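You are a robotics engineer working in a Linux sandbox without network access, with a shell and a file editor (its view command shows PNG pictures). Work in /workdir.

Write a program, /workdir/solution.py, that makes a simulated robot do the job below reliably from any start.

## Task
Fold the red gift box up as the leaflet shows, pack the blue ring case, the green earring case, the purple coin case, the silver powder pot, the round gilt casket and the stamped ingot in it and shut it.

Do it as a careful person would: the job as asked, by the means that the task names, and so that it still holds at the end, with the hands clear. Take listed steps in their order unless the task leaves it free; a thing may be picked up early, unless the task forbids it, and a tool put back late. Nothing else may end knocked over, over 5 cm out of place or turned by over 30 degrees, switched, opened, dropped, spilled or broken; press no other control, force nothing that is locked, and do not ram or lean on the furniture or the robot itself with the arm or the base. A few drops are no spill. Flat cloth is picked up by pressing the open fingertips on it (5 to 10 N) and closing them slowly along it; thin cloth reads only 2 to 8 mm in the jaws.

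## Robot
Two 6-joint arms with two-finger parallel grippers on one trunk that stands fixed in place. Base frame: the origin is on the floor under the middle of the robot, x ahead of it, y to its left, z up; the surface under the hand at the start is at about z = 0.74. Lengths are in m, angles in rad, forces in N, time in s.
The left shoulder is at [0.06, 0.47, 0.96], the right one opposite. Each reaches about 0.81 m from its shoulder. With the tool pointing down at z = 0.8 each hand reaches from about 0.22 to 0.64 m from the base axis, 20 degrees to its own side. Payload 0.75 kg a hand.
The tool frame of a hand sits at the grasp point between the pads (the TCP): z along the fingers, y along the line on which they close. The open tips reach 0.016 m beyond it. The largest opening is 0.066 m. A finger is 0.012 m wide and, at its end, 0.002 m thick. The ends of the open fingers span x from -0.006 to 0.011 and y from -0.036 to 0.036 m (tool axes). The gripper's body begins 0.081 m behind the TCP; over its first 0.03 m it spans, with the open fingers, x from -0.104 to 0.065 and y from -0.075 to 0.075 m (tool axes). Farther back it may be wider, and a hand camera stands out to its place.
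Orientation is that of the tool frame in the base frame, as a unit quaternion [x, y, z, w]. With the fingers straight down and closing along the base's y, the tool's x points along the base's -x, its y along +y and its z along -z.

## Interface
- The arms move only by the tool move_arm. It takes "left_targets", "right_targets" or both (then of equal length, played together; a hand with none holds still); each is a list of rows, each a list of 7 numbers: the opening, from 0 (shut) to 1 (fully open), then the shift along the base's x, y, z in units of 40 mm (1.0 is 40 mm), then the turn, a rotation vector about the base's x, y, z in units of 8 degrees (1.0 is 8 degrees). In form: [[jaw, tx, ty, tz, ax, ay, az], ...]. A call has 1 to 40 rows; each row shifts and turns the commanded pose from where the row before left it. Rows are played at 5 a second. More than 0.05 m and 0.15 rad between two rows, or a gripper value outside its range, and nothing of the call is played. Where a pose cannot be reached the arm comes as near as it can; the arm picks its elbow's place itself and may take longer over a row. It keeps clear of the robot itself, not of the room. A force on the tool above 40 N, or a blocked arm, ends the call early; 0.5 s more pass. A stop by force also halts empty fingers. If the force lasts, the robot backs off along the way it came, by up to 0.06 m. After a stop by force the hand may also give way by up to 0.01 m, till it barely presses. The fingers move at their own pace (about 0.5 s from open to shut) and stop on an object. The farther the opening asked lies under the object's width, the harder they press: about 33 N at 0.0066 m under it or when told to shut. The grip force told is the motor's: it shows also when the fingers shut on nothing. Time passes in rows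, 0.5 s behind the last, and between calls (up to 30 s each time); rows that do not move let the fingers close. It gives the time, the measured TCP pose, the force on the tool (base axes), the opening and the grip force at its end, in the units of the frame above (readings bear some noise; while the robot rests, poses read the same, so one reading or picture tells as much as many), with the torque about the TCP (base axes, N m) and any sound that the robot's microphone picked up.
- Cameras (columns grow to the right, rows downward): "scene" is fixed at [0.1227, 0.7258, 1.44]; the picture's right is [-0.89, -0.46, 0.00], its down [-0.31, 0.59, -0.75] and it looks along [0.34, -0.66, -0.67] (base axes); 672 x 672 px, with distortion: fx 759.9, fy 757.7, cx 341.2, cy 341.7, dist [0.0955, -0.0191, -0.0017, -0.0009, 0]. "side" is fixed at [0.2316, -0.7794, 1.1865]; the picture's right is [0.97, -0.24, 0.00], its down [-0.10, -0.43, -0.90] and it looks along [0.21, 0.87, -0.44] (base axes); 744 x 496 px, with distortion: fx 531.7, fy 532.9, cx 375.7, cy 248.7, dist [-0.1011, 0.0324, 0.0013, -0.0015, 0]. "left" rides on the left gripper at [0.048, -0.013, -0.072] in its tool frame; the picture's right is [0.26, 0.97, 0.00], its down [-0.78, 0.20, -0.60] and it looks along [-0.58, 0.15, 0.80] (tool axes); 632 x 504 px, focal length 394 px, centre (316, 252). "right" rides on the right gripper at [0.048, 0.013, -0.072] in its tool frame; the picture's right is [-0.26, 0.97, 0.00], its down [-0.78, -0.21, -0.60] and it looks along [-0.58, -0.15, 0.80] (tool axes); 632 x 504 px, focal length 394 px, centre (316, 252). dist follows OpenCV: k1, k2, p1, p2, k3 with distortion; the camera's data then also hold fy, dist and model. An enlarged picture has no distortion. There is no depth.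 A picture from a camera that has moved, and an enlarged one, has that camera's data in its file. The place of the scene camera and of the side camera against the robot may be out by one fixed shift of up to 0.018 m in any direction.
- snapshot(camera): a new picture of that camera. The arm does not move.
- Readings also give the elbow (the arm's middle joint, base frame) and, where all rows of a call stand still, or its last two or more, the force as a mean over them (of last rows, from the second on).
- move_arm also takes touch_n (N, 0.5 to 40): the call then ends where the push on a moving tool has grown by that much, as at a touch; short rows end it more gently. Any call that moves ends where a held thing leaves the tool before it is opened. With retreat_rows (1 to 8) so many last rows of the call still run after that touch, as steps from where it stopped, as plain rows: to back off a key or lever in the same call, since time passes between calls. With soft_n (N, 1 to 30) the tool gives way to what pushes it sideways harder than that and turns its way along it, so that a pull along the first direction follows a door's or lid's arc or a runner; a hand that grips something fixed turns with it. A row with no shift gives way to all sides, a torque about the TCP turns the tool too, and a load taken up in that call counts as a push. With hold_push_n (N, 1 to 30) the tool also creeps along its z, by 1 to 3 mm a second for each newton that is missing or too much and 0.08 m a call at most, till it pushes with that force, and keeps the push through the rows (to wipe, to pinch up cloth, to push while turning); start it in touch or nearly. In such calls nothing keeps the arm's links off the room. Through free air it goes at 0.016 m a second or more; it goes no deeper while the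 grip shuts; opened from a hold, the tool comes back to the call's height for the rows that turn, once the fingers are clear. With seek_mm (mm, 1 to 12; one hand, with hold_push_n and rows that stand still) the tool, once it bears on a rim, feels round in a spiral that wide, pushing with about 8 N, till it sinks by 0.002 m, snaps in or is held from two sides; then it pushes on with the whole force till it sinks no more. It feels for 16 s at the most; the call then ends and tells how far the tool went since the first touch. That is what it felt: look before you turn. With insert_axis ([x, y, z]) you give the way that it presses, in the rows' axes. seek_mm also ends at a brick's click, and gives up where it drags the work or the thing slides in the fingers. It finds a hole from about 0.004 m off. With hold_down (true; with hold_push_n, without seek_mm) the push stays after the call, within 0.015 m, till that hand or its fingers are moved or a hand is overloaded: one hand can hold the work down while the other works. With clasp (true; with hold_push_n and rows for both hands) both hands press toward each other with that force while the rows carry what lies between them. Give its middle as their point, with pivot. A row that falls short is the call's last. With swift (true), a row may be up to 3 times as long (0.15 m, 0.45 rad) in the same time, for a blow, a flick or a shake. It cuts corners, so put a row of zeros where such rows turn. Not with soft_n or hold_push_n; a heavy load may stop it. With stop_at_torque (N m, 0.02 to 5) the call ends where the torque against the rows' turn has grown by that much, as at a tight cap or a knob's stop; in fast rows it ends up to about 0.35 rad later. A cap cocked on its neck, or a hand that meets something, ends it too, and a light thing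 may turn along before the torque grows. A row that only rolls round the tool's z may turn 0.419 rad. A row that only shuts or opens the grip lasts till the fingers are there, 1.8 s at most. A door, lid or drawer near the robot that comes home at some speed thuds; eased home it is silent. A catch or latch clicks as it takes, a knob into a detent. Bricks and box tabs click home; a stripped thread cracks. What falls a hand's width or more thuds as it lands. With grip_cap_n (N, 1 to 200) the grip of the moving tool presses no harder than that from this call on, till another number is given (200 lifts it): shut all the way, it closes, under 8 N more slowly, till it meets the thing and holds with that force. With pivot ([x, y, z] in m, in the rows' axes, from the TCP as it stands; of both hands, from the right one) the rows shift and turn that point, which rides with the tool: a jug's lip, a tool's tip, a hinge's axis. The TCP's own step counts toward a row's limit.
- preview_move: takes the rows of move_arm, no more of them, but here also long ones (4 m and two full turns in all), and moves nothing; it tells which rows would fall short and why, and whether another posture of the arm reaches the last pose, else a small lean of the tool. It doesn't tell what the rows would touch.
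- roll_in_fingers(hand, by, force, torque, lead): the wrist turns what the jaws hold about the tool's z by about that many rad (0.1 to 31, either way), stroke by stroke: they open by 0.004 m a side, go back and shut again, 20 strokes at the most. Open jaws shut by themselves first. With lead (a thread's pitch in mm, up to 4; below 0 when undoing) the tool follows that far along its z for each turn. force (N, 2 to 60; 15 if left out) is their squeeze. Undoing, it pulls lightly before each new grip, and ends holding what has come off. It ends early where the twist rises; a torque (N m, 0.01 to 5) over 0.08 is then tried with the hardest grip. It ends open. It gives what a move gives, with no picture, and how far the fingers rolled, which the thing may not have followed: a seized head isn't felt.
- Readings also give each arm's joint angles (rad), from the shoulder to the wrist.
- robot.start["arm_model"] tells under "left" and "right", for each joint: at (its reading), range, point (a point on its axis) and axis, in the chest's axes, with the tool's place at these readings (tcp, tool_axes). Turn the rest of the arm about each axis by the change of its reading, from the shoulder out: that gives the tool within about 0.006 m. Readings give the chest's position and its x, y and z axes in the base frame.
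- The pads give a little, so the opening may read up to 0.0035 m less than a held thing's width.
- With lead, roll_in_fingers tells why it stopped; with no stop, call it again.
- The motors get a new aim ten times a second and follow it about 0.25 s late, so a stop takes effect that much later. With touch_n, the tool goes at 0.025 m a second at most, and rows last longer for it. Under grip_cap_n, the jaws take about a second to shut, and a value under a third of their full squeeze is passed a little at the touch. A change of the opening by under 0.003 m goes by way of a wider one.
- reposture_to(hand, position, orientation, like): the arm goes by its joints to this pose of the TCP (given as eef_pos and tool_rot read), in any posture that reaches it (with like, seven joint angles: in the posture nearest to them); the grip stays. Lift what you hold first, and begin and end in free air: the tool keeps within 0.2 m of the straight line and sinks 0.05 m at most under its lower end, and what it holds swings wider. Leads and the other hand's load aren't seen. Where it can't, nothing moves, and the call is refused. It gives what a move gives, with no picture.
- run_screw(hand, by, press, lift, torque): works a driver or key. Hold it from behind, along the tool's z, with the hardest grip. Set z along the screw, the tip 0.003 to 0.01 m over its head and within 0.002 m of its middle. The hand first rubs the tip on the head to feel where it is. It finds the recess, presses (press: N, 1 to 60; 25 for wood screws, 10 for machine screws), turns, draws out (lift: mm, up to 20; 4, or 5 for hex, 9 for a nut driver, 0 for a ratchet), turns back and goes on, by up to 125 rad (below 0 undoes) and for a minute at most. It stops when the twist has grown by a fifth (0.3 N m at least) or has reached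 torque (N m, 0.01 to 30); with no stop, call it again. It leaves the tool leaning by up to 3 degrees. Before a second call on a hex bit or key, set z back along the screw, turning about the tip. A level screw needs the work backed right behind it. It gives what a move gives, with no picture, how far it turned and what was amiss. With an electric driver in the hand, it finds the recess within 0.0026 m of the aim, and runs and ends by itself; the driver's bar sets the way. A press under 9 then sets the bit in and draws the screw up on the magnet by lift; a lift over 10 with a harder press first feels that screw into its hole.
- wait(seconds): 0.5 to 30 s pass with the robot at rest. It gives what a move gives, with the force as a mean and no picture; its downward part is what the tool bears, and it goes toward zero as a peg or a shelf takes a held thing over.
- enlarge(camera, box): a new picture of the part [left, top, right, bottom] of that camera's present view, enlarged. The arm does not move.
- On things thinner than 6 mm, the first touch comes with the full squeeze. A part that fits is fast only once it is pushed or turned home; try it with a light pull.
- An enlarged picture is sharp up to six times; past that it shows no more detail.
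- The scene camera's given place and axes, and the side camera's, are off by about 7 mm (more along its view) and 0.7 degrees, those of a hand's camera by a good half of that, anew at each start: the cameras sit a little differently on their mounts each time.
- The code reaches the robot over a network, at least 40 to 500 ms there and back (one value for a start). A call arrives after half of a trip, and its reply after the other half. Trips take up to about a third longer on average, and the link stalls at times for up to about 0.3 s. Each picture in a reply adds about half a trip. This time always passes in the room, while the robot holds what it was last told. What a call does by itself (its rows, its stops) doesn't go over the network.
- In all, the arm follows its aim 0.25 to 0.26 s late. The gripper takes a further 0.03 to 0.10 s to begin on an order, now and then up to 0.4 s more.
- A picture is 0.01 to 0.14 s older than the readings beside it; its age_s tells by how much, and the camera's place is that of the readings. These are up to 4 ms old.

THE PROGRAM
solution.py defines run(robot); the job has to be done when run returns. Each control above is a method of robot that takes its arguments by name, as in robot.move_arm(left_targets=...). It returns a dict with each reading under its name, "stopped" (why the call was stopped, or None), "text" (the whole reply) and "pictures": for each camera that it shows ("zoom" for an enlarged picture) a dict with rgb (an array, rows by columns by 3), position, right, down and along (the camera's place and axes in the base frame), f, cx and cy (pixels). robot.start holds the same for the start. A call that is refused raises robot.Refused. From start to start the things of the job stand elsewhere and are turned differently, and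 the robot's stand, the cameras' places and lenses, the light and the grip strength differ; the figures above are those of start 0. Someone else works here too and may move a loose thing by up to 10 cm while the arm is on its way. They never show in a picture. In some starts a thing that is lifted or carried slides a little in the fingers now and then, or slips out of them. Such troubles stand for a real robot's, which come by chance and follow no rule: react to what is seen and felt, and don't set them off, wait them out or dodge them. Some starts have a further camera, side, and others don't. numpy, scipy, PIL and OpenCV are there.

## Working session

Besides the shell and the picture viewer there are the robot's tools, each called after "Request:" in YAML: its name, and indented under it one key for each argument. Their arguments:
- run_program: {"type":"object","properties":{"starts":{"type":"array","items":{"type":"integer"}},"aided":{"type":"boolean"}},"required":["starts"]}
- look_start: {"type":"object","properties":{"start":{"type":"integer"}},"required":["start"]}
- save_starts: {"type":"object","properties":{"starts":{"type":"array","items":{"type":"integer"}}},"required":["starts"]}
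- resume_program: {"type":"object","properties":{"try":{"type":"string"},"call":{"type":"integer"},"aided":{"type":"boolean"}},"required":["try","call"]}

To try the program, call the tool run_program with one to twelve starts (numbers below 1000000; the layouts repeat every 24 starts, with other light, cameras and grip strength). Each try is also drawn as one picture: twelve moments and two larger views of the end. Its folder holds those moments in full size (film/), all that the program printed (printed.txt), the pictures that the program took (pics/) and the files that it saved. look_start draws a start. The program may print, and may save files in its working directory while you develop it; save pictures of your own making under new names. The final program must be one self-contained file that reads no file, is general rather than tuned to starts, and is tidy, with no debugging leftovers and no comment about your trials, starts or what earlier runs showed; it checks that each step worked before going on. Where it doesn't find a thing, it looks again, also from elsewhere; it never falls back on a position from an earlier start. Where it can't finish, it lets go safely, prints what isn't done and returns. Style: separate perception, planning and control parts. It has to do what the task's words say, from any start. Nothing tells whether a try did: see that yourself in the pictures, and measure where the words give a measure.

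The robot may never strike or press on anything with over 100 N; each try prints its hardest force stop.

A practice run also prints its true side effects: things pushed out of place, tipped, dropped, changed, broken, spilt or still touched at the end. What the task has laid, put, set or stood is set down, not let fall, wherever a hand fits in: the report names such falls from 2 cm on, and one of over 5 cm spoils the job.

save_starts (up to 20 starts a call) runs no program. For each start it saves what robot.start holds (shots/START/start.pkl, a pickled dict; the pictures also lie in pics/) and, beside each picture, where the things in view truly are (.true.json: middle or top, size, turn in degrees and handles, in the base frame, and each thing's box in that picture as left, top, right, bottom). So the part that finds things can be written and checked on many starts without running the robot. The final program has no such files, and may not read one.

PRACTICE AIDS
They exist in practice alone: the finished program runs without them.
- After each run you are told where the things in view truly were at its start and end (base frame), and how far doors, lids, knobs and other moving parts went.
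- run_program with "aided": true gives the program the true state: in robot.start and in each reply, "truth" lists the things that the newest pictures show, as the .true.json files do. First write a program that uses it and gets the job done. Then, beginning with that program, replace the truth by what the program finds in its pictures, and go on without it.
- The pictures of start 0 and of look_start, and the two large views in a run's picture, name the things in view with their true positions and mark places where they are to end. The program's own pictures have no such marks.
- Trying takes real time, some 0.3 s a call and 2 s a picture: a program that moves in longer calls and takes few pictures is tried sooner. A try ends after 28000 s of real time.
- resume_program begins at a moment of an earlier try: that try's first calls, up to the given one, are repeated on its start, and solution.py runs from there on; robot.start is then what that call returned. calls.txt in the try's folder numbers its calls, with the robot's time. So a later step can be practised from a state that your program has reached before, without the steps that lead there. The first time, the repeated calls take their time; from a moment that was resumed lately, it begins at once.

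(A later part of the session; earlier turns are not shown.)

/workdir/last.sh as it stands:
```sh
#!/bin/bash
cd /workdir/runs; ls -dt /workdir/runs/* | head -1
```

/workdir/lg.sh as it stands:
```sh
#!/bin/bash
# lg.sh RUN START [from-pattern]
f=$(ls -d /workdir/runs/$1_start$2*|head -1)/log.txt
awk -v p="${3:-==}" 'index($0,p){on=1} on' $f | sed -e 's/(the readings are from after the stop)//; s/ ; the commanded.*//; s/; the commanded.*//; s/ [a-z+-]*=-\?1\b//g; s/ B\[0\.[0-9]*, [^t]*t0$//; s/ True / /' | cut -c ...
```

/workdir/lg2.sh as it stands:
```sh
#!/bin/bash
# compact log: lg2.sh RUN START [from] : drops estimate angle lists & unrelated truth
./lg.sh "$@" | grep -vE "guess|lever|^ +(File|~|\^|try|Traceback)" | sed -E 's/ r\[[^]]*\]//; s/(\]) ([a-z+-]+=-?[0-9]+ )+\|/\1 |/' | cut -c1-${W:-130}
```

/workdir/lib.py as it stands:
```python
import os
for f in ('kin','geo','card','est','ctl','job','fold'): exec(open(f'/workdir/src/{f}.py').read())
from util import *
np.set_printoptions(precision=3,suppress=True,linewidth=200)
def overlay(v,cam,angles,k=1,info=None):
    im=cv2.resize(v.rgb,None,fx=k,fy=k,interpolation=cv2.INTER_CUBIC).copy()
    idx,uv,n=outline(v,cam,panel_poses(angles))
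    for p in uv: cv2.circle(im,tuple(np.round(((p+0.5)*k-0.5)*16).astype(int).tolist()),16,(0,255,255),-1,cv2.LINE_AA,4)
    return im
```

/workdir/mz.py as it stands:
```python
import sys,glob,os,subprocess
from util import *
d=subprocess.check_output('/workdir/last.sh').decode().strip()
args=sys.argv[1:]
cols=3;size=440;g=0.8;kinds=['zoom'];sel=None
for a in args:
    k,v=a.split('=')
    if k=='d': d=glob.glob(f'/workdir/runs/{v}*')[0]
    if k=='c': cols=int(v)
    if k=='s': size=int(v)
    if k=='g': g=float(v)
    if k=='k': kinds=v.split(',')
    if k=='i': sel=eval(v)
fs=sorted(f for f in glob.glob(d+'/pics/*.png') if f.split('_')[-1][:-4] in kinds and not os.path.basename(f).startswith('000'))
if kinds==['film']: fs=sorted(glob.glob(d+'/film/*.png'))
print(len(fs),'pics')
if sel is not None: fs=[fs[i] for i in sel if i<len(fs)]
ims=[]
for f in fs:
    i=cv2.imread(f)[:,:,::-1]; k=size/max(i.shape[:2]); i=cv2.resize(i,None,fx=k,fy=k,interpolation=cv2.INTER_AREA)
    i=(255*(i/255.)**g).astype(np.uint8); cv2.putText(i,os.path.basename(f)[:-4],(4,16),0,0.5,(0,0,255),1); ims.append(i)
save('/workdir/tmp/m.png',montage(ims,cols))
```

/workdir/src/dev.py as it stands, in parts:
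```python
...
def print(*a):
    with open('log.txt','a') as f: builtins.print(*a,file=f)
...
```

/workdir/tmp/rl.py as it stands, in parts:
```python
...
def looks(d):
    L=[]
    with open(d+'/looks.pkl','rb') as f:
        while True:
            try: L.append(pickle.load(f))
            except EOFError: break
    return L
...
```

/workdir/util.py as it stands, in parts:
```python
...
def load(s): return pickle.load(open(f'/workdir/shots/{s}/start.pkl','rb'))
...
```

```bash
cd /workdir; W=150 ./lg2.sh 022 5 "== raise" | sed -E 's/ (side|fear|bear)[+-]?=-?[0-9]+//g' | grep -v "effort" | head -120
```

```text
== raise lean 0
#167 look r (105, 125, 2.1)  B[0.4080 -0.0586 0.7] | inner=20
#169 raise2 r e[0.5 -0.8 -0.2] F[-6 -3 4] o29.6 g1 | inner=20
#170 raise4 r e[-0.5 -3.2 -4.2] F[-1 -2 -10] o30.2 g1 | inner=29 top=8 front=14 B[0.409, -0.061, 0.743],1,t1
#171 raise8 r e[3.2 -2.6 -0.4] F[-9 -6 2] o30.1 g1 | inner=33 top=9 front=76
#172 raise11 r e[-0.8 -0.3 -0.1] F[8 2 -6] o30.0 g0 | inner=21 top=3 front=35
== roll 10 0
#178 roll4 r e[3.4 0.8 4.8] F[-3 -4 6] o19.9 g0 | inner=23 top=5 front=74
#181 roll5 r e[0.3 -0.5 0.5] F[-2 -5 1] o29.4 g0 | top=5 inner=24 front=90
#183 roll6 r e[0.2 -1.8 -0.3] F[-9 -12 10] o30.3 g0 | top=26 inner=42 front=91
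#185 roll7 r e[1.7 1.6 1.9] F[-6 -8 9] o25.9 g0 | top=56 inner=42 front=91
#187 roll8 r e[2.0 -0.6 2.5] F[-3 -9 15] o19.8 g10 | top=68 inner=66 front=91
#188 roll9 r e[-8.9 -0.9 -9.9] F[-4 -6 9] o16.7 g14 | top=86 inner=78 front=89
#189 roll10 r e[-8.6 1.9 -4.2] F[-12 -13 5] o15.6 g27 | top=79 inner=86 front=90
#191 nip r e[0.7 -0.0 0.4] F[-12 -14 7] o15.9 g16 | top=78 inner=86 front=90
#192 true r e[-4.7 2.7 -2.5] F[-4 -2 -4] o15.2 g14 | top=78 inner=88 front=90 B[0.412, -0.06, 0.742],2,t1
#193 true r e[-2.9 1.9 -3.6] F[7 10 -6] o14.7 g13 | top=78 inner=90 front=89
#194 true r e[-2.2 1.5 -1.2] F[-4 -0 -9] o13.5 g13 | top=75 inner=96 front=89 B[0.413, -0.06, 0.743],3,t1
#195 true r e[-1.4 1.3 -0.9] F[6 12 -8] o12.8 g11 | top=73 inner=98 front=89 B[0.414, -0.06, 0.743],3,t1
#197 down r e[1.4 0.9 3.8] F[-5 -0 2] o12.0 g12 | top=71 inner=102 front=89 B[0.416, -0.06, 0.742],4,t1
#198 squeeze r e[1.3 -1.7 -0.9] F[-5 -1 3] o8.8 g29 | top=71 inner=110 front=90
#200 rock r e[2.3 1.0 2.4] F[-8 -6 5] o9.6 g32 | top=79 inner=102 front=90
#201 off r e[1.9 0.5 -0.9] F[0 -1 -7] o66.0 g0 | top=77 inner=102 front=90
clicks 0
#207 look r (161, 278, 2.8)  B[0.4176 -0.0576 3.9] | top=77 inner=102 front=90 fear
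== carry left 0 [ 0.4176 -0.0576  0.0674] [0.399 0.    0.   ]
#210 grasp l e[-0.1 1.6 -3.5] F[-0 1 4] o2.0 g31 | inner=102 top=77 front=90
#211 carry l e[0.2 -0.7 0.3] F[6 -13 -3] o2.0 g31 | inner=102 top=77 front=90
   felt [ 0.3993 -0.0005  0.0012]
#213 look l (114, 184, 0.4)  B[0.3995 -0.0005 0.2] | top=77 inner=102 front=90
== wing- left lean 4
#216 look l False (71, 140, 1.6)  B[0.3995 -0.0005 0.2] |
   VISION FAILED, truth used
#217 look l False (66, 138, 1.4)  B[0.3995 -0.0005 0.2] |
#219 land l e[-2.0 1.3 1.3] F[-5 5 22] o55.3 g0 |
#220 shut l e[0.1 -0.1 0.1] F[-10 9 28] o46.8 g12 |
#221 turn->57,40 l e[-3.4 -1.0 -1.4] F[-14 3 21] o35.4 g12 | wing-=56
#223 look l False (0, 130, 1.8) (7, 11) B[0.3995 -0.0005 0.2] | wing-=26
   VISION FAILED, truth used
#224 look l (89, 140, 1.2)  B[0.4035 -0.0037 -0.1] | wing-=26
#226 land l e[1.7 2.6 0.8] F[-1 2 22] o55.5 g0 | wing-=26
#227 shut l e[-0.7 0.2 -0.1] F[-8 8 24] o48.0 g11 | wing-=27
#228 turn->77,37 l e[4.3 -0.6 -5.1] F[-8 2 12] o23.1 g0 | wing-=111
#230 look l (93, 135, 1.5) (26, 29) B[0.4073 -0.0062 -1.7] | wing-=53 bear+
#232 land l e[-0.7 2.3 0.4] F[-2 2 20] o64.9 g0 | wing-=53
#233 wrap a37->160,15 l e[-5.6 0.3 -0.7] F[1 -2 22] o12.4 g0 | wing-=159
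#234 dwell3 l e[-5.6 0.2 -0.7] F[-0 -0 21] o12.4 g0 | wing-=159
   TEXT stopped in row 3 (left hand): the force on the tool passed its limit at 40 N
#236 look l False (0, 46, 0.9) (7, 18) B[0.4073 -0.0062 -1.7] | wing-=117 s
   VISION FAILED, truth used
#237 look l (29, 36, 0.2)  B[0.4068 -0.0083 -1.9] | wing-=118
== wing+ left lean 4
#243 look l False (21, 118, 5.0)  B[0.4068 -0.0083 -1.9] | wing-=92
   VISION FAILED, truth used
#244 look l (100, 107, 5.2)  B[0.4190 -0.0111 -3.3] | wing-=92
#246 land l e[-1.7 1.9 0.4] F[-9 4 16] o54.8 g0 | wing-=92
#247 level l e[-0.5 0.3 -0.5] F[10 -5 6] o55.1 g0 | wing-=92
#248 level l e[-0.1 0.0 -0.6] F[12 -5 6] o55.1 g0 | wing-=92
#249 shut l e[2.4 -0.1 -0.1] F[14 -5 14] o50.1 g11 | wing-=92
#250 turn->57,40 l e[-3.5 -0.4 -6.1] F[-1 3 23] o26.1 g0 | wing+=18 wing-=92
#252 look l (92, 110, 0.7) (19, 19) B[0.4168 -0.0106 -2.8] | wing+=18 wing
#254 land l e[-1.3 -0.3 -1.1] F[-7 3 16] o57.8 g1 | wing+=18 wing-=92
#255 shut l e[1.1 0.0 0.3] F[11 -4 16] o50.7 g11 | wing+=19 wing-=92
#256 turn->71,39 l e[2.8 0.6 0.3] F[9 -2 21] o31.7 g12 | wing+=82 wing-=92
#258 look l (103, 124, 0.9) (18, 18) B[0.4133 -0.0113 -1.0] | wing+=41 win
#260 land l e[-1.1 1.0 -1.1] F[6 -2 16] o66.1 g2 | wing+=41 wing-=92
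#261 wrap a31->160,13 l e[1.0 1.6 -0.1] F[-11 8 30] o12.3 g8 | wing+=157 wing-=92
#262 dwell3 l e[1.1 1.6 -0.3] F[-10 7 31] o12.3 g8 | wing+=157 wing-=92
#264 look l (100, 108, 0.4) (17, 17) B[0.4098 -0.0099 -0.4] | wing+=91 wing-=92 sid
== flap left lean 4
#268 look l (58, 60, 0.6)  B[0.4099 -0.0096 -0.3] | wing-=92 wing+=91 side
#270 land l e[-2.9 1.7 -0.4] F[-2 0 17] o55.5 g0 | wing-=92 wing+=91
#271 level l e[-0.0 -0.1 -0.6] F[-6 3 11] o55.5 g0 | wing-=92 wing+=91
#272 shut l e[0.1 1.9 -0.4] F[-7 5 23] o47.2 g12 | wing-=92 wing+=91
#273 turn->57,40 l e[1.0 4.8 -2.0] F[-7 13 20] o35.5 g12 | flap=54 wing-=92 wing+=91
#275 look l (28, 30, 1.2) (14, 14) B[0.4090 -0.0170 -0.8] | flap=26 wing-=92 wing+=9
#277 land l e[-1.7 2.4 -1.0] F[0 -0 16] o55.4 g0 | flap=26 wing-=92 wing+=91
#278 shut l e[0.3 -0.9 -0.5] F[-6 4 22] o44.1 g11 | flap=26 wing-=92 wing+=91
#279 turn->77,37 l e[-0.1 1.0 -2.2] F[-6 10 20] o31.1 g8 | flap=90 wing-=92 wing+=91
#281 look l (36, 37, 0.1) (17, 17) B[0.4085 -0.0159 -0.7] | flap=45 wing-=92 wing+=9
#283 land l e[-3.3 2.2 -1.2] F[-5 3 17] o65.5 g0 | flap=45 wing-=92 wing+=91
#284 wrap a33->168,10 l e[-0.3 5.7 2.2] F[2 -1 24] o11.4 g20 | flap=149 wing-=92 wing+=91
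#285 dwell3 l e[-0.2 5.6 2.2] F[2 -0 24] o11.4 g19 | flap=149 wing-=92 wing+=91
#287 look l (39, 43, 0.2) (21, 22) B[0.4090 -0.0185 -0.8] | flap=85 wing-=92 wing+=9
#289 land l e[-1.0 1.4 -1.5] F[-1 1 19] o65.3 g0 | flap=85 wing-=92 wing+=91
#290 wrap a40->168,12 l e[-0.7 5.3 -0.2] F[-2 4 23] o11.5 g7 | flap=166 wing-=92 wing+=91
#291 dwell3 l e[-0.6 5.1 -0.2] F[-2 4 22] o11.6 g6 | flap=166 wing-=92 wing+=91
#293 look l (76, 79, 2.1) (55, 58) B[0.4118 -0.0281 -0.5] | flap=98 wing-=92 wing+=9
== carry left 0 [ 0.4118 -0.0281 -0.0089] [0.41 0.   0.  ]
#297 grasp l e[-0.3 0.1 -0.5] F[-4 4 5] o1.8 g31 | inner=102 top=77 front=90 wing-=92
#298 carry l e[0.0 -1.6 0.1] F[6 -12 -2] o1.8 g32 | inner=102 top=77 front=90 wing-=92
   felt [ 0.4097 -0.0024 -0.0086]
#300 look l False (83, 173, 0.8)  B[0.4097 -0.0024 -0.5] |
   VISION FAILED, truth used
#301 look l (110, 175, 2.8)  B[0.4098 -0.0028 -0.2] | top
#304 land r e[0.7 1.3 1.3] F[-9 -11 12] o0.0 g24 | inner=102 front=90 top=77
== lift lid 0
#307 look l (36, 45, 1.5)  B[0.4099 -0.0023 -0.2] | inner=102 front=90 top=77 fear+=
#308 grasp l e[0.3 1.5 -1.3] F[-0 -0 6] o2.7 g8 | flap=99 inner=102 front=90 top=77 wing-=92
#309 lift l e[0.5 -0.4 -1.1] F[-11 13 -2] o2.7 g8 | flap=81 inner=102 front=90 top=77 lid=12 back=37
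#311 lower l e[0.8 -0.3 -1.8] F[1 -1 -6] o65.8 g0 | inner=102 front=90 top=77 back=9
#316 look l False (145, 292, 2.5)  B[0.4099 -0.0023 -0.2] |
   VISION FAILED, truth used
#317 look l (191, 295, 2.0)  B[0.4115 -0.0001 -0.3] | wing-
#320 look r (187, 233, 1.7)  B[0.4118 -0.0005 -0.3] | top=7
== shut 0 0
#328 lid l e[-15.1 -17.8 -1.9] F[-1 -1 -6] o0.0 g24 | top=77 front=90 inner=102 lid=2 wing-=92 flap=91 B[0.416, 0.005, 0.762],4,t17
#337 lid l e[0.9 0.3 -0.6] F[-6 5 2] o0.0 g24 | top=76 back=17 inner=102 front=90 lid=2 B[0.421, 0.004, 0.799],2,t58
#340 lid l e[-0.7 0.3 -1.2] F[-6 6 1] o0.0 g24 | top=76 back=15 inner=102 front=90 B[0.423, -0.016, 0.805],5,t68
#343 lid l e[0.7 -0.1 -0.4] F[-8 8 2] o0.0 g24 | top=76 inner=102 front=90 back=14 B[0.424, -0.035, 0.809],7,t80
#350 guide r e[-0.3 0.4 -0.9] F[-6 -6 2] o0.0 g24 | inner=103 front=90 top=76 back=14 B[0.424, -0.036, 0.809],7,t8
#353 in l e[0.3 0.5 -0.0] F[-8 7 1] o0.0 g23 | inner=103 front=90 top=76 back=14 B[0.425, -0.043, 0.81],6,t88
#355 away r e[0.0 -1.0 1.2] F[-7 -6 5] o0.0 g24 | inner=103 top=76 front=90 back=14 B[0.425, -0.046, 0.811],6,t90
#359 home l e[-1.0 -0.1 0.2] F[-7 8 4] o0.0 g23 | inner=103 top=76 front=90 back=14 B[0.425, -0.046, 0.811],6,t90
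#361 press l e[-9.2 13.2 -38.9] F[1 0 3] o0.0 g24 | inner=103 top=76 front=90 B[0.425, -0.046, 0.811],6,t
#362 ease l e[0.5 0.3 -4.3] F[8 -9 -7] o0.0 g24 | inner=103 top=76 front=90 back=14 B[0.425, -0.046, 0.811],6,t90
#364 off l e[2.6 0.2 -2.1] F[10 -8 -3] o0.0 g24 | top=76 inner=103 back=14 front=90 B[0.425, -0.046, 0.811],6,t90
#364 off r e[0.7 -1.3 -1.6] F[8 5 -6] o0.0 g24 | top=76 inner=103 back=14 front=90 B[0.425, -0.046, 0.811],6,t90
#366 end l e[-0.6 -1.3 1.6] F[6 -2 -0] o0.0 g24 | wing-=92 flap=91 back=14 wing+=90 B[0.425, -0.046, 0.811],6,t90
clicks 0
```

```bash
cd /workdir && W=170 ./lg2.sh 022 0 "== loose" | sed -E 's/ (wing|flap|lid|back)[+-]?=-?[0-9]+//g' | head -50; ls runs/022_start5 runs/022_start5/film
```

```text
== loose 0
#230 roll7 r e[4.2 -2.2 0.3] F[-7 -8 3] o65.9 g0 | top=61 inner=19 front=88 bear+=87 fear+=89 bear-=89 fear-=92
      effort [-10.6  -5.3   5.8]
#233 roll8 r e[0.5 -1.0 0.3] F[-2 -10 8] o51.3 g1 | top=60 inner=19 front=91 bear+=87 fear+=93 fear-=94 bear-=89
      effort [-7.1  0.4  2.1]
#236 roll9 r e[1.4 -2.2 -0.7] F[3 0 0] o43.2 g1 | top=71 inner=28 front=85 bear+=87 fear+=90 fear-=91 bear-=89
   TEXT stopped in row 1 (right hand): the held thing left the tool
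#237 roll9 l e[1.2 0.2 0.1] F[2 0 11] o0.0 g24 | top=68 inner=28 front=90 bear+=87 fear+=91 fear-=94 bear-=89 B[0.407, -0.044, 0.742],2,t1
#237 roll9 r e[0.9 0.0 1.5] F[-0 -5 -8] o40.2 g3 | top=68 inner=28 front=90 bear+=87 fear+=91 fear-=94 bear-=89 B[0.407, -0.044, 0.742],2,t1
      effort [-7.3  0.7  5.2]
#239 roll10 r e[2.4 -0.5 3.7] F[5 3 0] o34.7 g1 | top=78 inner=32 front=86 bear+=87 fear+=92 fear-=91 bear-=89
   TEXT stopped in row 2 (right hand): the held thing left the tool
#240 roll10 l e[1.4 1.1 0.2] F[5 -4 11] o0.0 g25 | top=80 inner=31 front=87 bear+=87 fear+=91 fear-=91 bear-=89
#240 roll10 r e[-0.4 0.8 4.1] F[-2 -7 0] o34.0 g3 | top=80 inner=31 front=87 bear+=87 fear+=91 fear-=91 bear-=89
      effort [  7.5  14.1 -14.6]
   TEXT stopped in row 2 (right hand): the held thing left the tool
   TEXT stopped in row 1 (right hand): the held thing left the tool
   TEXT stopped in row 1 (right hand): the held thing left the tool
#244 roll11 r e[1.0 3.6 3.4] F[6 5 1] o24.3 g2 | top=96 inner=39 front=89 bear+=87 fear+=90 fear-=90 bear-=89
   TEXT stopped in row 2 (right hand): the held thing left the tool
#245 roll11 l e[2.0 1.3 0.3] F[0 0 2] o0.0 g24 | top=96 inner=46 front=88 bear+=87 fear+=90 fear-=90 bear-=89
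   TEXT stopped in row 1 (right hand): the held thing left the tool
#245 roll11 r e[0.8 2.2 2.6] F[-1 -1 0] o21.1 g3 | top=96 inner=46 front=88 bear+=87 fear+=90 fear-=90 bear-=89
   TEXT stopped in row 1 (right hand): the held thing left the tool
#246 roll11 l e[1.9 1.4 0.2] F[8 -7 8] o0.0 g24 | top=96 inner=45 front=88 bear+=87 fear+=90 fear-=90 bear-=89
#246 roll11 r e[0.7 2.3 2.8] F[-5 -7 4] o21.1 g3 | top=96 inner=45 front=88 bear+=87 fear+=90 fear-=90 bear-=89
      effort [-4.4 -0.9 -8.7]
#248 roll13 r e[0.3 5.5 4.5] F[-3 -2 8] o15.2 g20 | top=98 inner=61 front=89 bear+=87 fear+=90 fear-=90 bear-=89
      effort [ -8.8  -7.  -11.6]
#250 nip r e[-0.1 -0.0 0.0] F[-2 -2 8] o15.1 g14 | top=98 inner=61 front=89 bear+=87 fear+=90 fear-=90 bear-=89
#251 true r e[0.0 5.7 4.5] F[12 13 13] o15.2 g14 | top=98 inner=61 front=89 bear+=87 fear+=90 fear-=90 bear-=89
#252 true r e[-0.8 5.0 4.2] F[3 6 9] o15.2 g14 | top=98 inner=61 front=89 bear+=87 fear+=90 fear-=90 bear-=89
#253 true r e[-1.0 5.0 4.2] F[3 9 11] o15.2 g14 | top=97 inner=61 front=89 bear+=87 fear+=90 fear-=90 bear-=89
#254 true r e[-1.0 4.9 4.2] F[8 13 13] o15.2 g14 | top=97 inner=61 front=89 bear+=87 fear+=90 fear-=90 bear-=89
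      effort [ -0.8  -5.3 -17.5]
#256 down r e[-0.9 5.0 9.6] F[-4 4 27] o15.4 g15 | top=97 inner=61 front=89 bear+=87 fear+=90 fear-=90 bear-=89
      effort [ 22.9  15.2 -54.8]
#257 squeeze r e[-0.4 0.1 -0.0] F[7 10 4] o15.2 g33 | top=97 inner=62 front=89 bear+=87 fear+=90 fear-=90 bear-=89
#259 rock r e[-0.7 6.6 8.5] F[-10 -4 22] o17.1 g33 | top=97 inner=62 front=89 bear+=87 fear+=90 fear-=90 bear-=89
      effort [  3.7  -3.1 -29.1]
#260 off r e[5.9 0.6 5.7] F[2 3 -5] o65.9 g0 | bear+=87 inner=35 bear-=89 top=62 side+=89 front=52
clicks 0
runs/022_start5:
calls.txt
data.jsonl
film
film.png
log.txt
looks.pkl
ov_004_left.jpg
ov_005_right.jpg
ov_007_left.jpg
ov_008_right.jpg
ov_010_left.jpg
ov_011_right.jpg
ov_013_left.jpg
ov_014_right.jpg
ov_029_left.jpg
ov_030_right.jpg
ov_033_left.jpg
ov_039_left.jpg
ov_045_left.jpg
ov_052_left.jpg
ov_058_left.jpg
ov_067_left.jpg
ov_070_left.jpg
ov_079_left.jpg
ov_085_left.jpg
ov_091_left.jpg
ov_097_left.jpg
ov_103_left.jpg
ov_110_left.jpg
ov_115_left.jpg
ov_117_left.jpg
ov_122_left.jpg
ov_130_left.jpg
ov_136_right.jpg
ov_141_right.jpg
ov_143_right.jpg
ov_148_right.jpg
ov_153_right.jpg
ov_160_right.jpg
ov_167_right.jpg
ov_207_right.jpg
ov_213_left.jpg
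ov_216_left.jpg
ov_217_left.jpg
ov_223_left.jpg
ov_224_left.jpg
ov_230_left.jpg
ov_236_left.jpg
ov_237_left.jpg
ov_243_left.jpg
ov_244_left.jpg
ov_252_left.jpg
ov_258_left.jpg
ov_264_left.jpg
ov_268_left.jpg
ov_275_left.jpg
ov_281_left.jpg
ov_287_left.jpg
ov_293_left.jpg
ov_300_left.jpg
ov_301_left.jpg
ov_307_left.jpg
ov_316_left.jpg
ov_317_left.jpg
ov_320_right.jpg
pics
printed.txt
solution.py

runs/022_start5/film:
00_0s.png
01_41s.png
02_67s.png
03_105s.png
04_148s.png
05_218s.png
06_280s.png
07_393s.png
08_491s.png
09_590s.png
10_646s.png
11_720s.png
```

```bash
cd /workdir && python3 mz.py d=022_start5 k=zoom c=4 s=420 && cp tmp/m.png tmp/m5.png && python3 mz.py d=022_start0 k=zoom c=4 s=420; cat runs/022_start5/printed.txt | cut -c1-300 | head -60
```

```text
9 pics
4 pics
```

View /workdir/tmp/m5.png

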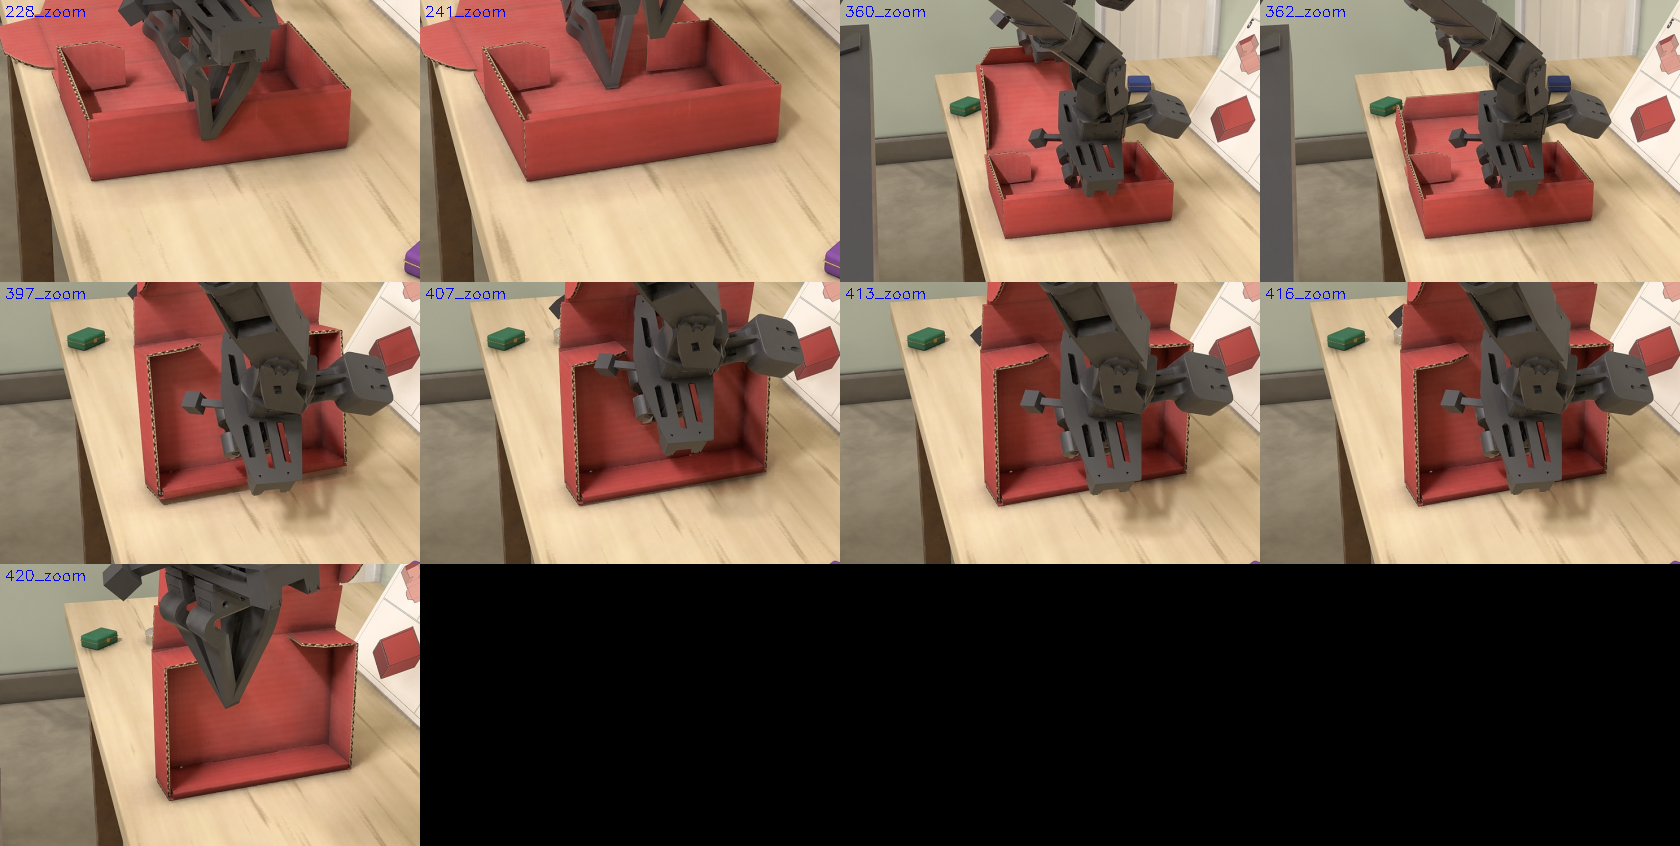

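View /workdir/tmp/m.png

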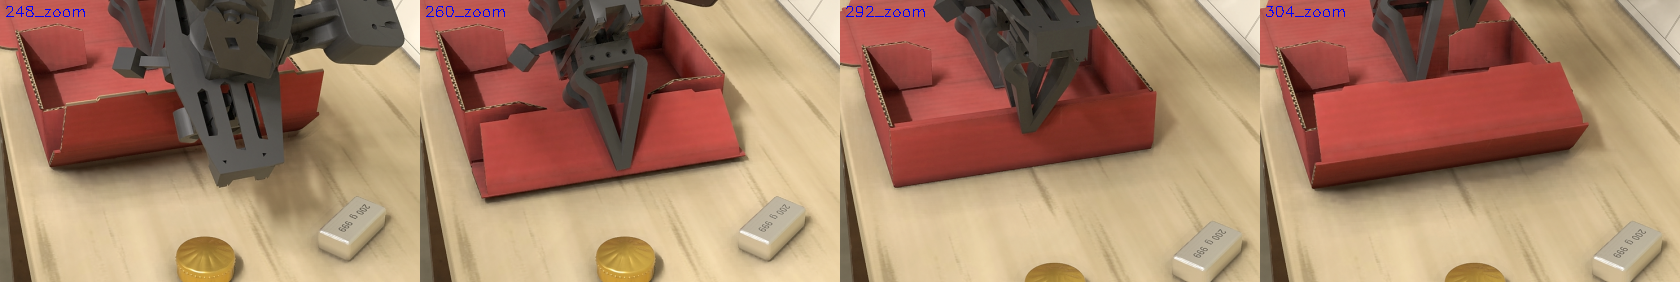

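```bash
cd /workdir
W=150 ./lg2.sh 022 8 "== side-" | head -40; sed -n '236,250p;340,356p' runs/022_start5/calls.txt | cut -c1-120; grep -il "sound\|thud\|click " runs/*/log.txt | head; grep -ih "TEXT" runs/*/log.txt | sed -E 's/[0-9.]+//g' | cut -c1-110| sort | uniq -c | sort -rn | head -20
```

```text
== side- left lean 4
#33 look l (99, 102, 0.2)  B[0.4309 0.0563 9.9]  | 
#35 land l e[-0.6 3.3 -1.4] F[-3 4 21] o65.5 g0 | 
#36 shut l e[0.4 0.2 -0.1] F[-5 12 26] o57.0 g13 | 
#37 turn->56,48 l e[-3.6 -0.4 -1.4] F[-11 6 22] o43.2 g13 | side-=55
#39 look l (89, 94, 1.6) (53, 57) B[0.4395 0.0569 10.3] | side-=26
#41 land l e[-0.6 1.8 -1.4] F[-2 -0 20] o62.3 g0 | side-=26
#42 shut l e[1.2 -0.1 0.1] F[-6 13 28] o51.9 g12 | side-=26
#43 turn->76,44 l e[1.1 -1.2 -1.1] F[-9 7 24] o36.7 g10 | side-=89
#45 look l (88, 100, 2.1) (50, 54) B[0.4489 0.0548 10.5] | side-=44
#47 land l e[0.3 2.0 -1.4] F[-0 2 17] o65.8 g0 | side-=44
#48 wrap a26->146,15 l e[-6.3 -0.2 -1.0] F[3 -3 24] o13.0 g3 | side-=136 bear-=-4 fear-=-4
#49 dwell4 l e[-6.3 -0.3 -0.9] F[1 -2 24] o13.0 g3 | side-=136 bear-=-4 fear-=-4
   TEXT stopped in row 3 (left hand): the force on the tool passed its limit at 40 N
#51 look l (30, 42, 1.4) (19, 29) B[0.4503 0.0555 10.3] | side-=114
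== carry left 0 [0.4503 0.0555 0.1797] [0.405 0.06  0.   ]
#57 grasp l e[-4.0 -4.0 3.9] F[2 -4 12] o12.4 g33 | side-=55
#58 carry l e[4.9 -2.7 6.0] F[7 -10 4] o7.9 g33 | side-=67
   felt [0.4107 0.0593 0.0118]
#60 look l False (17, 178, 3.9)  B[0.4107 0.0593 0.7] | side-=67
   VISION FAILED, truth used
#61 look l (95, 99, 0.2)  B[0.4341 0.0490 0.3] | side-=67
== side+ left lean 28
#64 look l (67, 78, 0.1)  B[0.4343 0.0496 0.4] | 
== carry left 0 [0.4343 0.0496 0.0062] [0.405 0.06  0.   ]
#68 grasp l e[0.8 -1.7 3.1] F[-4 7 9] o1.8 g33 | side-=67
#69 carry l e[1.2 0.9 0.2] F[5 -10 -2] o1.8 g33 | side-=66
   felt [ 0.4059  0.0601 -0.0081]
#71 look l (164, 169, 0.6)  B[0.4074 0.0583 -0.3] | side-=66
#74 look l (83, 96, 0.7)  B[0.4079 0.0585 -0.4] | 
#76 land l e[-0.4 2.1 -0.4] F[-3 3 17] o64.4 g0 | 
#77 level l e[-0.7 0.5 -0.7] F[11 -7 7] o65.6 g0 | 
#78 level l e[0.0 0.2 -0.2] F[13 -8 6] o65.9 g0 | 
#79 shut l e[0.9 -0.4 0.1] F[13 -9 13] o59.4 g12 |
#80 turn->55,48 l e[1.4 3.6 -1.6] F[9 -2 21] o42.6 g11 | side+=52
#82 look l (42, 43, 2.6) (18, 18) B[0.3974 0.0598 0.8] | side+=23
#84 land l e[-4.6 0.0 -2.0] F[-3 3 16] o65.9 g0 | side+=23
#85 shut l e[1.2 -0.1 0.7] F[9 -7 12] o55.6 g8 | side+=24
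#86 turn->73,45 l e[-0.4 2.4 -1.7] F[3 -0 24] o38.3 g13 | side+=76
#88 look l (46, 49, 3.3) (21, 23) B[0.3857 0.0608 3.1] | side+=36
236 486.3 s move_arm
237 489.9 s wait
238 491.0 s move_arm
239 491.1 s snapshot
240 492.0 s snapshot
241 492.2 s snapshot
242 493.9 s move_arm
243 497.1 s move_arm
244 498.0 s reposture_to
245 498.8 s reposture_to
246 502.3 s move_arm
247 502.4 s snapshot
248 503.1 s snapshot
249 503.2 s snapshot
250 505.4 s move_arm
340 676.2 s move_arm
341 677.4 s move_arm
342 678.5 s move_arm
343 679.7 s move_arm
344 680.9 s move_arm
345 681.7 s move_arm
346 682.9 s move_arm
347 684.1 s move_arm
348 684.9 s move_arm
349 686.1 s move_arm
350 687.2 s move_arm
351 688.4 s move_arm
352 688.5 s enlarge
353 689.5 s move_arm
354 690.6 s move_arm
355 691.6 s move_arm
356 692.6 s move_arm
runs/020_start13/log.txt
runs/020_start20/log.txt
runs/021_start14/log.txt
    123    TEXT stopped in row  (left hand): the force on the tool passed its limit at  N (the readings are from after
     57    TEXT stopped in row  (right hand): the held thing left the tool; the commanded pose is now the measured one
     48    TEXT stopped in row  (right hand): the force on the tool passed its limit at  N (the readings are from afte
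     46    TEXT stopped in row  (left hand): the held thing left the tool; the commanded pose is now the measured one
     45    TEXT left hand out of reach, approached as far as the arm can: row  (row : the arm would meet the robot's b
     14    TEXT left hand out of reach, approached as far as the arm can: row  (row : joint  at its end ( is at the sh
     11    TEXT stops so far: , the hardest at  N
      9    TEXT left hand out of reach, approached as far as the arm can: row  (row : the arm is stretched; short by  
      6    TEXT left hand out of reach, approached as far as the arm can: row  (row : the arm can't take that pose fro
      4    TEXT heard: thud
      1    TEXT right hand out of reach, approached as far as the arm can: row  (row : the arm would meet the robot's 
      1    TEXT right hand out of reach, approached as far as the arm can: row  (row : the arm can't take that pose fr
```

```bash
cd /workdir && python3 - <<'E'
import json
t=json.load(open('shots/5/pics/000_scene.true.json'))
t=t if isinstance(t,list) else t.get('things',t)
for x in t:
    if 'inner' in x['name'] or 'top' in x['name'] or x['name']=='red gift box' or 'ingot' in x['name'] or 'lid' in x['name'][-3:] or 'gift box' not in x['name']: print(x)
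E
```

```text
{'name': 'red gift box', 'centre': [0.456, -0.042, 0.741], 'size': [0.193, 0.138, 0.003], 'yaw': 3.0, 'tilt': 0, 'foot_top_z': [0.74, 0.743], 'box': [310, 289, 393, 369]}
{'name': 'blue ring case', 'centre': [0.622, 0.405, 0.75], 'size': [0.038, 0.038, 0.02], 'yaw': 167.0, 'tilt': 0, 'foot_top_z': [0.74, 0.76], 'box': [96, 392, 123, 418]}
{'name': 'green earring case', 'centre': [0.334, 0.342, 0.749], 'size': [0.046, 0.032, 0.018], 'yaw': 64.0, 'tilt': 0, 'foot_top_z': [0.74, 0.758], 'box': [223, 458, 253, 483]}
{'name': 'purple coin case', 'centre': [0.418, -0.273, 0.748], 'size': [0.04, 0.04, 0.016], 'yaw': 38.0, 'tilt': 0, 'foot_top_z': [0.74, 0.756], 'box': [411, 270, 430, 288]}
{'name': 'silver powder pot', 'centre': [0.409, 0.334, 0.75], 'size': [0.04, 0.04, 0.02], 'yaw': -176.0, 'tilt': 0, 'foot_top_z': [0.74, 0.76], 'box': [201, 434, 224, 456]}
{'name': 'round gilt casket', 'centre': [0.585, -0.263, 0.75], 'size': [0.037, 0.037, 0.02], 'yaw': -178.0, 'tilt': 0, 'foot_top_z': [0.74, 0.76], 'box': [353, 239, 369, 254]}
{'name': 'stamped ingot', 'centre': [0.425, -0.357, 0.748], 'size': [0.05, 0.024, 0.016], 'yaw': -3.0, 'tilt': 0, 'foot_top_z': [0.74, 0.756], 'box': [430, 249, 454, 268]}
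{'name': 'red gift box lid', 'centre': [0.446, 0.138, 0.741], 'moves': 'turns', 'axis': [1.0, 0.05, 0.0], 'pivot': [0.45, 0.074, 0.741], 'now': -0.0, 'shut_open': [90.0, 0.0], 'box': [220, 350, 333, 409]}
```

```bash
cd /workdir && grep -n "enlarge\|reposture" runs/022_start5/calls.txt | tr '\n' ';' | cut -c1-1500; echo; sed -n '200,212p;298,316p' runs/022_start5/calls.txt | tr '\n' ';'; head -3 runs/022_start5/calls.txt; cat rp.py | head -30
```

```text
1:1 2.9 s reposture_to;2:2 4.7 s reposture_to;61:61 118.6 s reposture_to;62:62 119.4 s reposture_to;190:190 408.6 s enlarge;202:202 421.7 s enlarge;244:244 498.0 s reposture_to;245:245 498.8 s reposture_to;316:316 638.3 s enlarge;318:318 641.2 s enlarge;352:352 688.5 s enlarge;362:362 697.2 s enlarge;368:368 703.5 s enlarge;371:371 709.2 s enlarge;375:375 719.5 s enlarge;

200 419.1 s move_arm;201 421.6 s move_arm;202 421.7 s enlarge;203 421.8 s snapshot;204 424.5 s move_arm;205 426.3 s move_arm;206 429.6 s move_arm;207 432.1 s move_arm;208 432.2 s snapshot;209 435.5 s move_arm;210 439.8 s move_arm;211 441.9 s move_arm;212 443.8 s move_arm;298 603.6 s snapshot;299 606.0 s move_arm;300 608.0 s move_arm;301 611.6 s move_arm;302 613.8 s move_arm;303 615.0 s move_arm;304 617.2 s move_arm;305 617.2 s snapshot;306 617.8 s snapshot;307 617.9 s snapshot;308 621.7 s move_arm;309 625.7 s move_arm;310 626.6 s move_arm;311 627.4 s move_arm;312 629.4 s move_arm;313 629.5 s snapshot;314 635.3 s move_arm;315 638.2 s move_arm;316 638.3 s enlarge;1 2.9 s reposture_to
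2 4.7 s reposture_to
3 6.7 s move_arm
# offline replay of the looks of an old run (log-driven)
from lib import *
import sys,re,time,os
d=glob.glob(f'runs/{sys.argv[1]}*')[0]; D=[json.loads(l) for l in open(d+'/data.jsonl')]
T={int(l.split()[0]):float(l.split()[1]) for l in open(d+'/calls.txt')}
pics=[f for f in sorted(glob.glob(d+'/pics/*.png')) if f.endswith(('left.png','right.png')) and '/000_' not in f]
L=open(d+'/log.txt').read().split('\n'); E=Estimate(); name=None; k=0; ims=[]
for i,l in enumerate(L):
    nums=lambda l:np.array(re.findall(r'-?\d+\.\d*',l),float)
    if l.startswith('blank'): E.x[E.BOX]=nums(l)[:3]
    if l.startswith('   felt'): E.disturb(0.006,2,nums(l)[:3])
    if l.startswith('== '): name=l.split()[1]
    m=re.match(r'#(\d+) look (.)',l)
    if not m: continue
    n=int(m[1]); h={'l':'left','r':'right'}[m[2]]; q=np.array([r for r in D if r['h']==h and r['t']<=T[n]+0.01][-1]['q']); v=View(loadpic(pics[k])); k+=1; watch=None
    if L[i+1].startswith('   guess'): E.disturb(0.008,2.5); E.expect(name,float(L[i+1].split()[1]),30); watch=name
    elif 'pinch' in L[i-1]: E.disturb(0.002,1); E.expect(name,83,30); E.expect('side'+name[-1],E.angles()['side'+name[-1]],4); watch=name
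    t=time.time(); E.see_fingers(h,v,0.066); ok=E.see_box(h,q,v,watch); b=E.x[E.BOX]
    print(n,h[0],ok,E.info,E.own,f'{time.time()-t:.1f}s B[{b[0]:.4f} {b[1]:.4f} {np.degrees(b[2]):.1f}]',watch,f'{E.shown[1][watch]:.0f}' if watch else '','|',l.split('|')[1][:60])
    if not ok: ims.append(overlay(v,*E.shown))
if ims: save('tmp/m.png',montage(ims[:6],3,(505,403)))
```

```bash
cd /workdir && python3 - <<'E'
import pickle
L=[]
with open('runs/022_start5/looks.pkl','rb') as f:
    while True:
        try: L.append(pickle.load(f))
        except EOFError: break
d=[l for l in L if l['n']==307][0]
print(d['est'].keys(), d['est']['x'][30:])
d['est']['cams']={k:{a:b for a,b in __import__('json').load(open(f'runs/022_start5/pics/000_{k}.json')).items()} for k in('side','scene')}
print(d['est']['cams'])
pickle.dump(d['est'],open('tmp/ck17.pkl','wb'))
E
ls runs/022_start5/pics | head -8; cat e14.py | grep -n -i "pack\|slot" ; cat dry.py
```

```text
dict_keys(['x', 'P', 'last', 'fingers', 'loose', 'views', 'info', 'own']) [ 4.09792188e-01 -2.76008660e-03 -3.27456351e-03  9.21665662e+01
  7.72691817e+01  1.01705741e+02  0.00000000e+00  0.00000000e+00
  9.75000000e+01  8.86030592e+01  8.96000000e+01  8.73543994e+01
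  9.06000000e+01  8.87041173e+01  8.96000000e+01  8.72902949e+01
  9.20000000e+01]
{'side': {'position': [0.2102, -0.8338, 1.172], 'right': [0.9749, -0.2226, 0.0], 'down': [-0.086, -0.3765, -0.9224], 'along': [0.2054, 0.8993, -0.3862], 'f': 593.1, 'cx': 375.7, 'cy': 248.7, 'fy': 594.4, 'dist': [-0.1011, 0.0324, 0.0013, -0.0015, 0], 'model': 'radial', 'age_s': 0.081}, 'scene': {'position': [-0.4206, 0.9148, 2.0836], 'right': [-0.7333, -0.6799, 0.0], 'down': [-0.4925, 0.5312, -0.6894], 'along': [0.4687, -0.5056, -0.7244], 'f': 897.9, 'cx': 341.2, 'cy': 341.7, 'fy': 895.4, 'dist': [0.0955, -0.0191, -0.0017, -0.0009, 0], 'model': 'radial', 'age_s': 0.106}}
000_left.json
000_left.png
000_right.json
000_right.png
000_scene.json
000_scene.png
000_side.json
000_side.png
25:    for h,name,slot in((R,'stamped ingot',(-52,22)),(R,'purple coin case',(52,-25)),(R,'round gilt casket',(0,-25)),(L,'blue ring case',(52,25)),(L,'green earring case',(0,25)),(L,'silver powder pot',(-52,-29))):
26:        if name in A.T: stage(pack,J,h,dict(A.T[name],round=name[-3:] in('pot','ket')),slot)
# kinematic dry run of an experiment: ideal robot, no vision
import sys,builtins
src=open('solution.py').read(); G={}; exec(src,G); globals().update({k:v for k,v in G.items() if k!='print'})
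STARTS={0:(.438,-.005,19),1:(.475,.004,-6),2:(.425,.047,-24),3:(.447,-.121,-11),4:(.447,-.114,13),5:(.456,-.042,3),6:(.455,-.005,2),7:(.461,-.071,20),8:(.455,.085,25),9:(.419,-.042,7),10:(.429,-.106,-8),11:(.479,.035,2),12:(.473,-.032,22),13:(.467,-.121,14),14:(.454,-.03,-10),15:(.455,-.056,7),16:(.433,-.053,17),17:(.425,-.102,-8),18:(.467,-.01,10),19:(.431,-.095,25),20:(.45,-.073,-2),21:(.431,-.061,13),22:(.485,.01,-6),23:(.439,.069,-11)}
import util
out=[]; G['print']=lambda *a:out.append(' '.join(map(str,a)))
def move(s,steps,learn=False,tag='free',**kw):
    s.blocked=False; rows,owner=s.rows(steps); s.t+=len(owner)*0.2+0.9
    for h,v in steps.items(): h.q=h.goal; h.cmd=v[-1][1:]; h.opening=max(h.gap,0.045); h.T=h.T*0
    return True
def repose(s,h,p,R): h.q=h.goal=h.need(p,R); h.cmd=fk(h.name,h.q)
def look(s,*a,**k): s.t+=1.3; return True
Hand.feel=lambda s,*a:setattr(s,'effort',np.zeros(3))
Arms.move=move; Arms.repose=repose; Arms.look=look; Arms.zoom=lambda *a:None; Arms.t=0
def from_truth(J):
    if J.arms.t>300:
        for n in('front','top','inner'): J.est.expect(n,90,1)
    import json
    for c in('scene','side'):
        try:
            for t in (lambda d:d if isinstance(d,list) else d['things'])(json.load(open(f'shots/{J.k}/pics/000_{c}.true.json'))): J.arms.T[t['name']]=t
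        except FileNotFoundError: pass
G['from_truth']=from_truth; Arms.snap=lambda *a:None; Arms.dump=lambda *a:None
G['find_table_edge']=lambda v:(0,0.337 if r.k==20 else 0.281,0,0)
class Rb:
    def wait(s,seconds): return None
_read=Arms.read
Arms.read=lambda s,r:r and _read(s,r)
Arms.report=lambda *a:None
for k in map(int,sys.argv[1:]) if len(sys.argv)>1 else STARTS:
    r=Rb(); r.k=k; r.start=util.load(k); x,y,a=STARTS[k]; G['find_blank']=lambda v:(np.array([x,y,np.radians(a)]),1); r.start['pictures']={}; r.start['text']=''; out.clear()
    G['run'](r); print(k,' '.join(l[3:].replace(' lean ',':').replace(' left','L').replace(' right','R').split('[')[0] for l in out if l.startswith('==')),[l[-150:] for l in out if 'Traceback' in l or 'FAILED' in l or 'Error' in l or 'Failed' in l])
```

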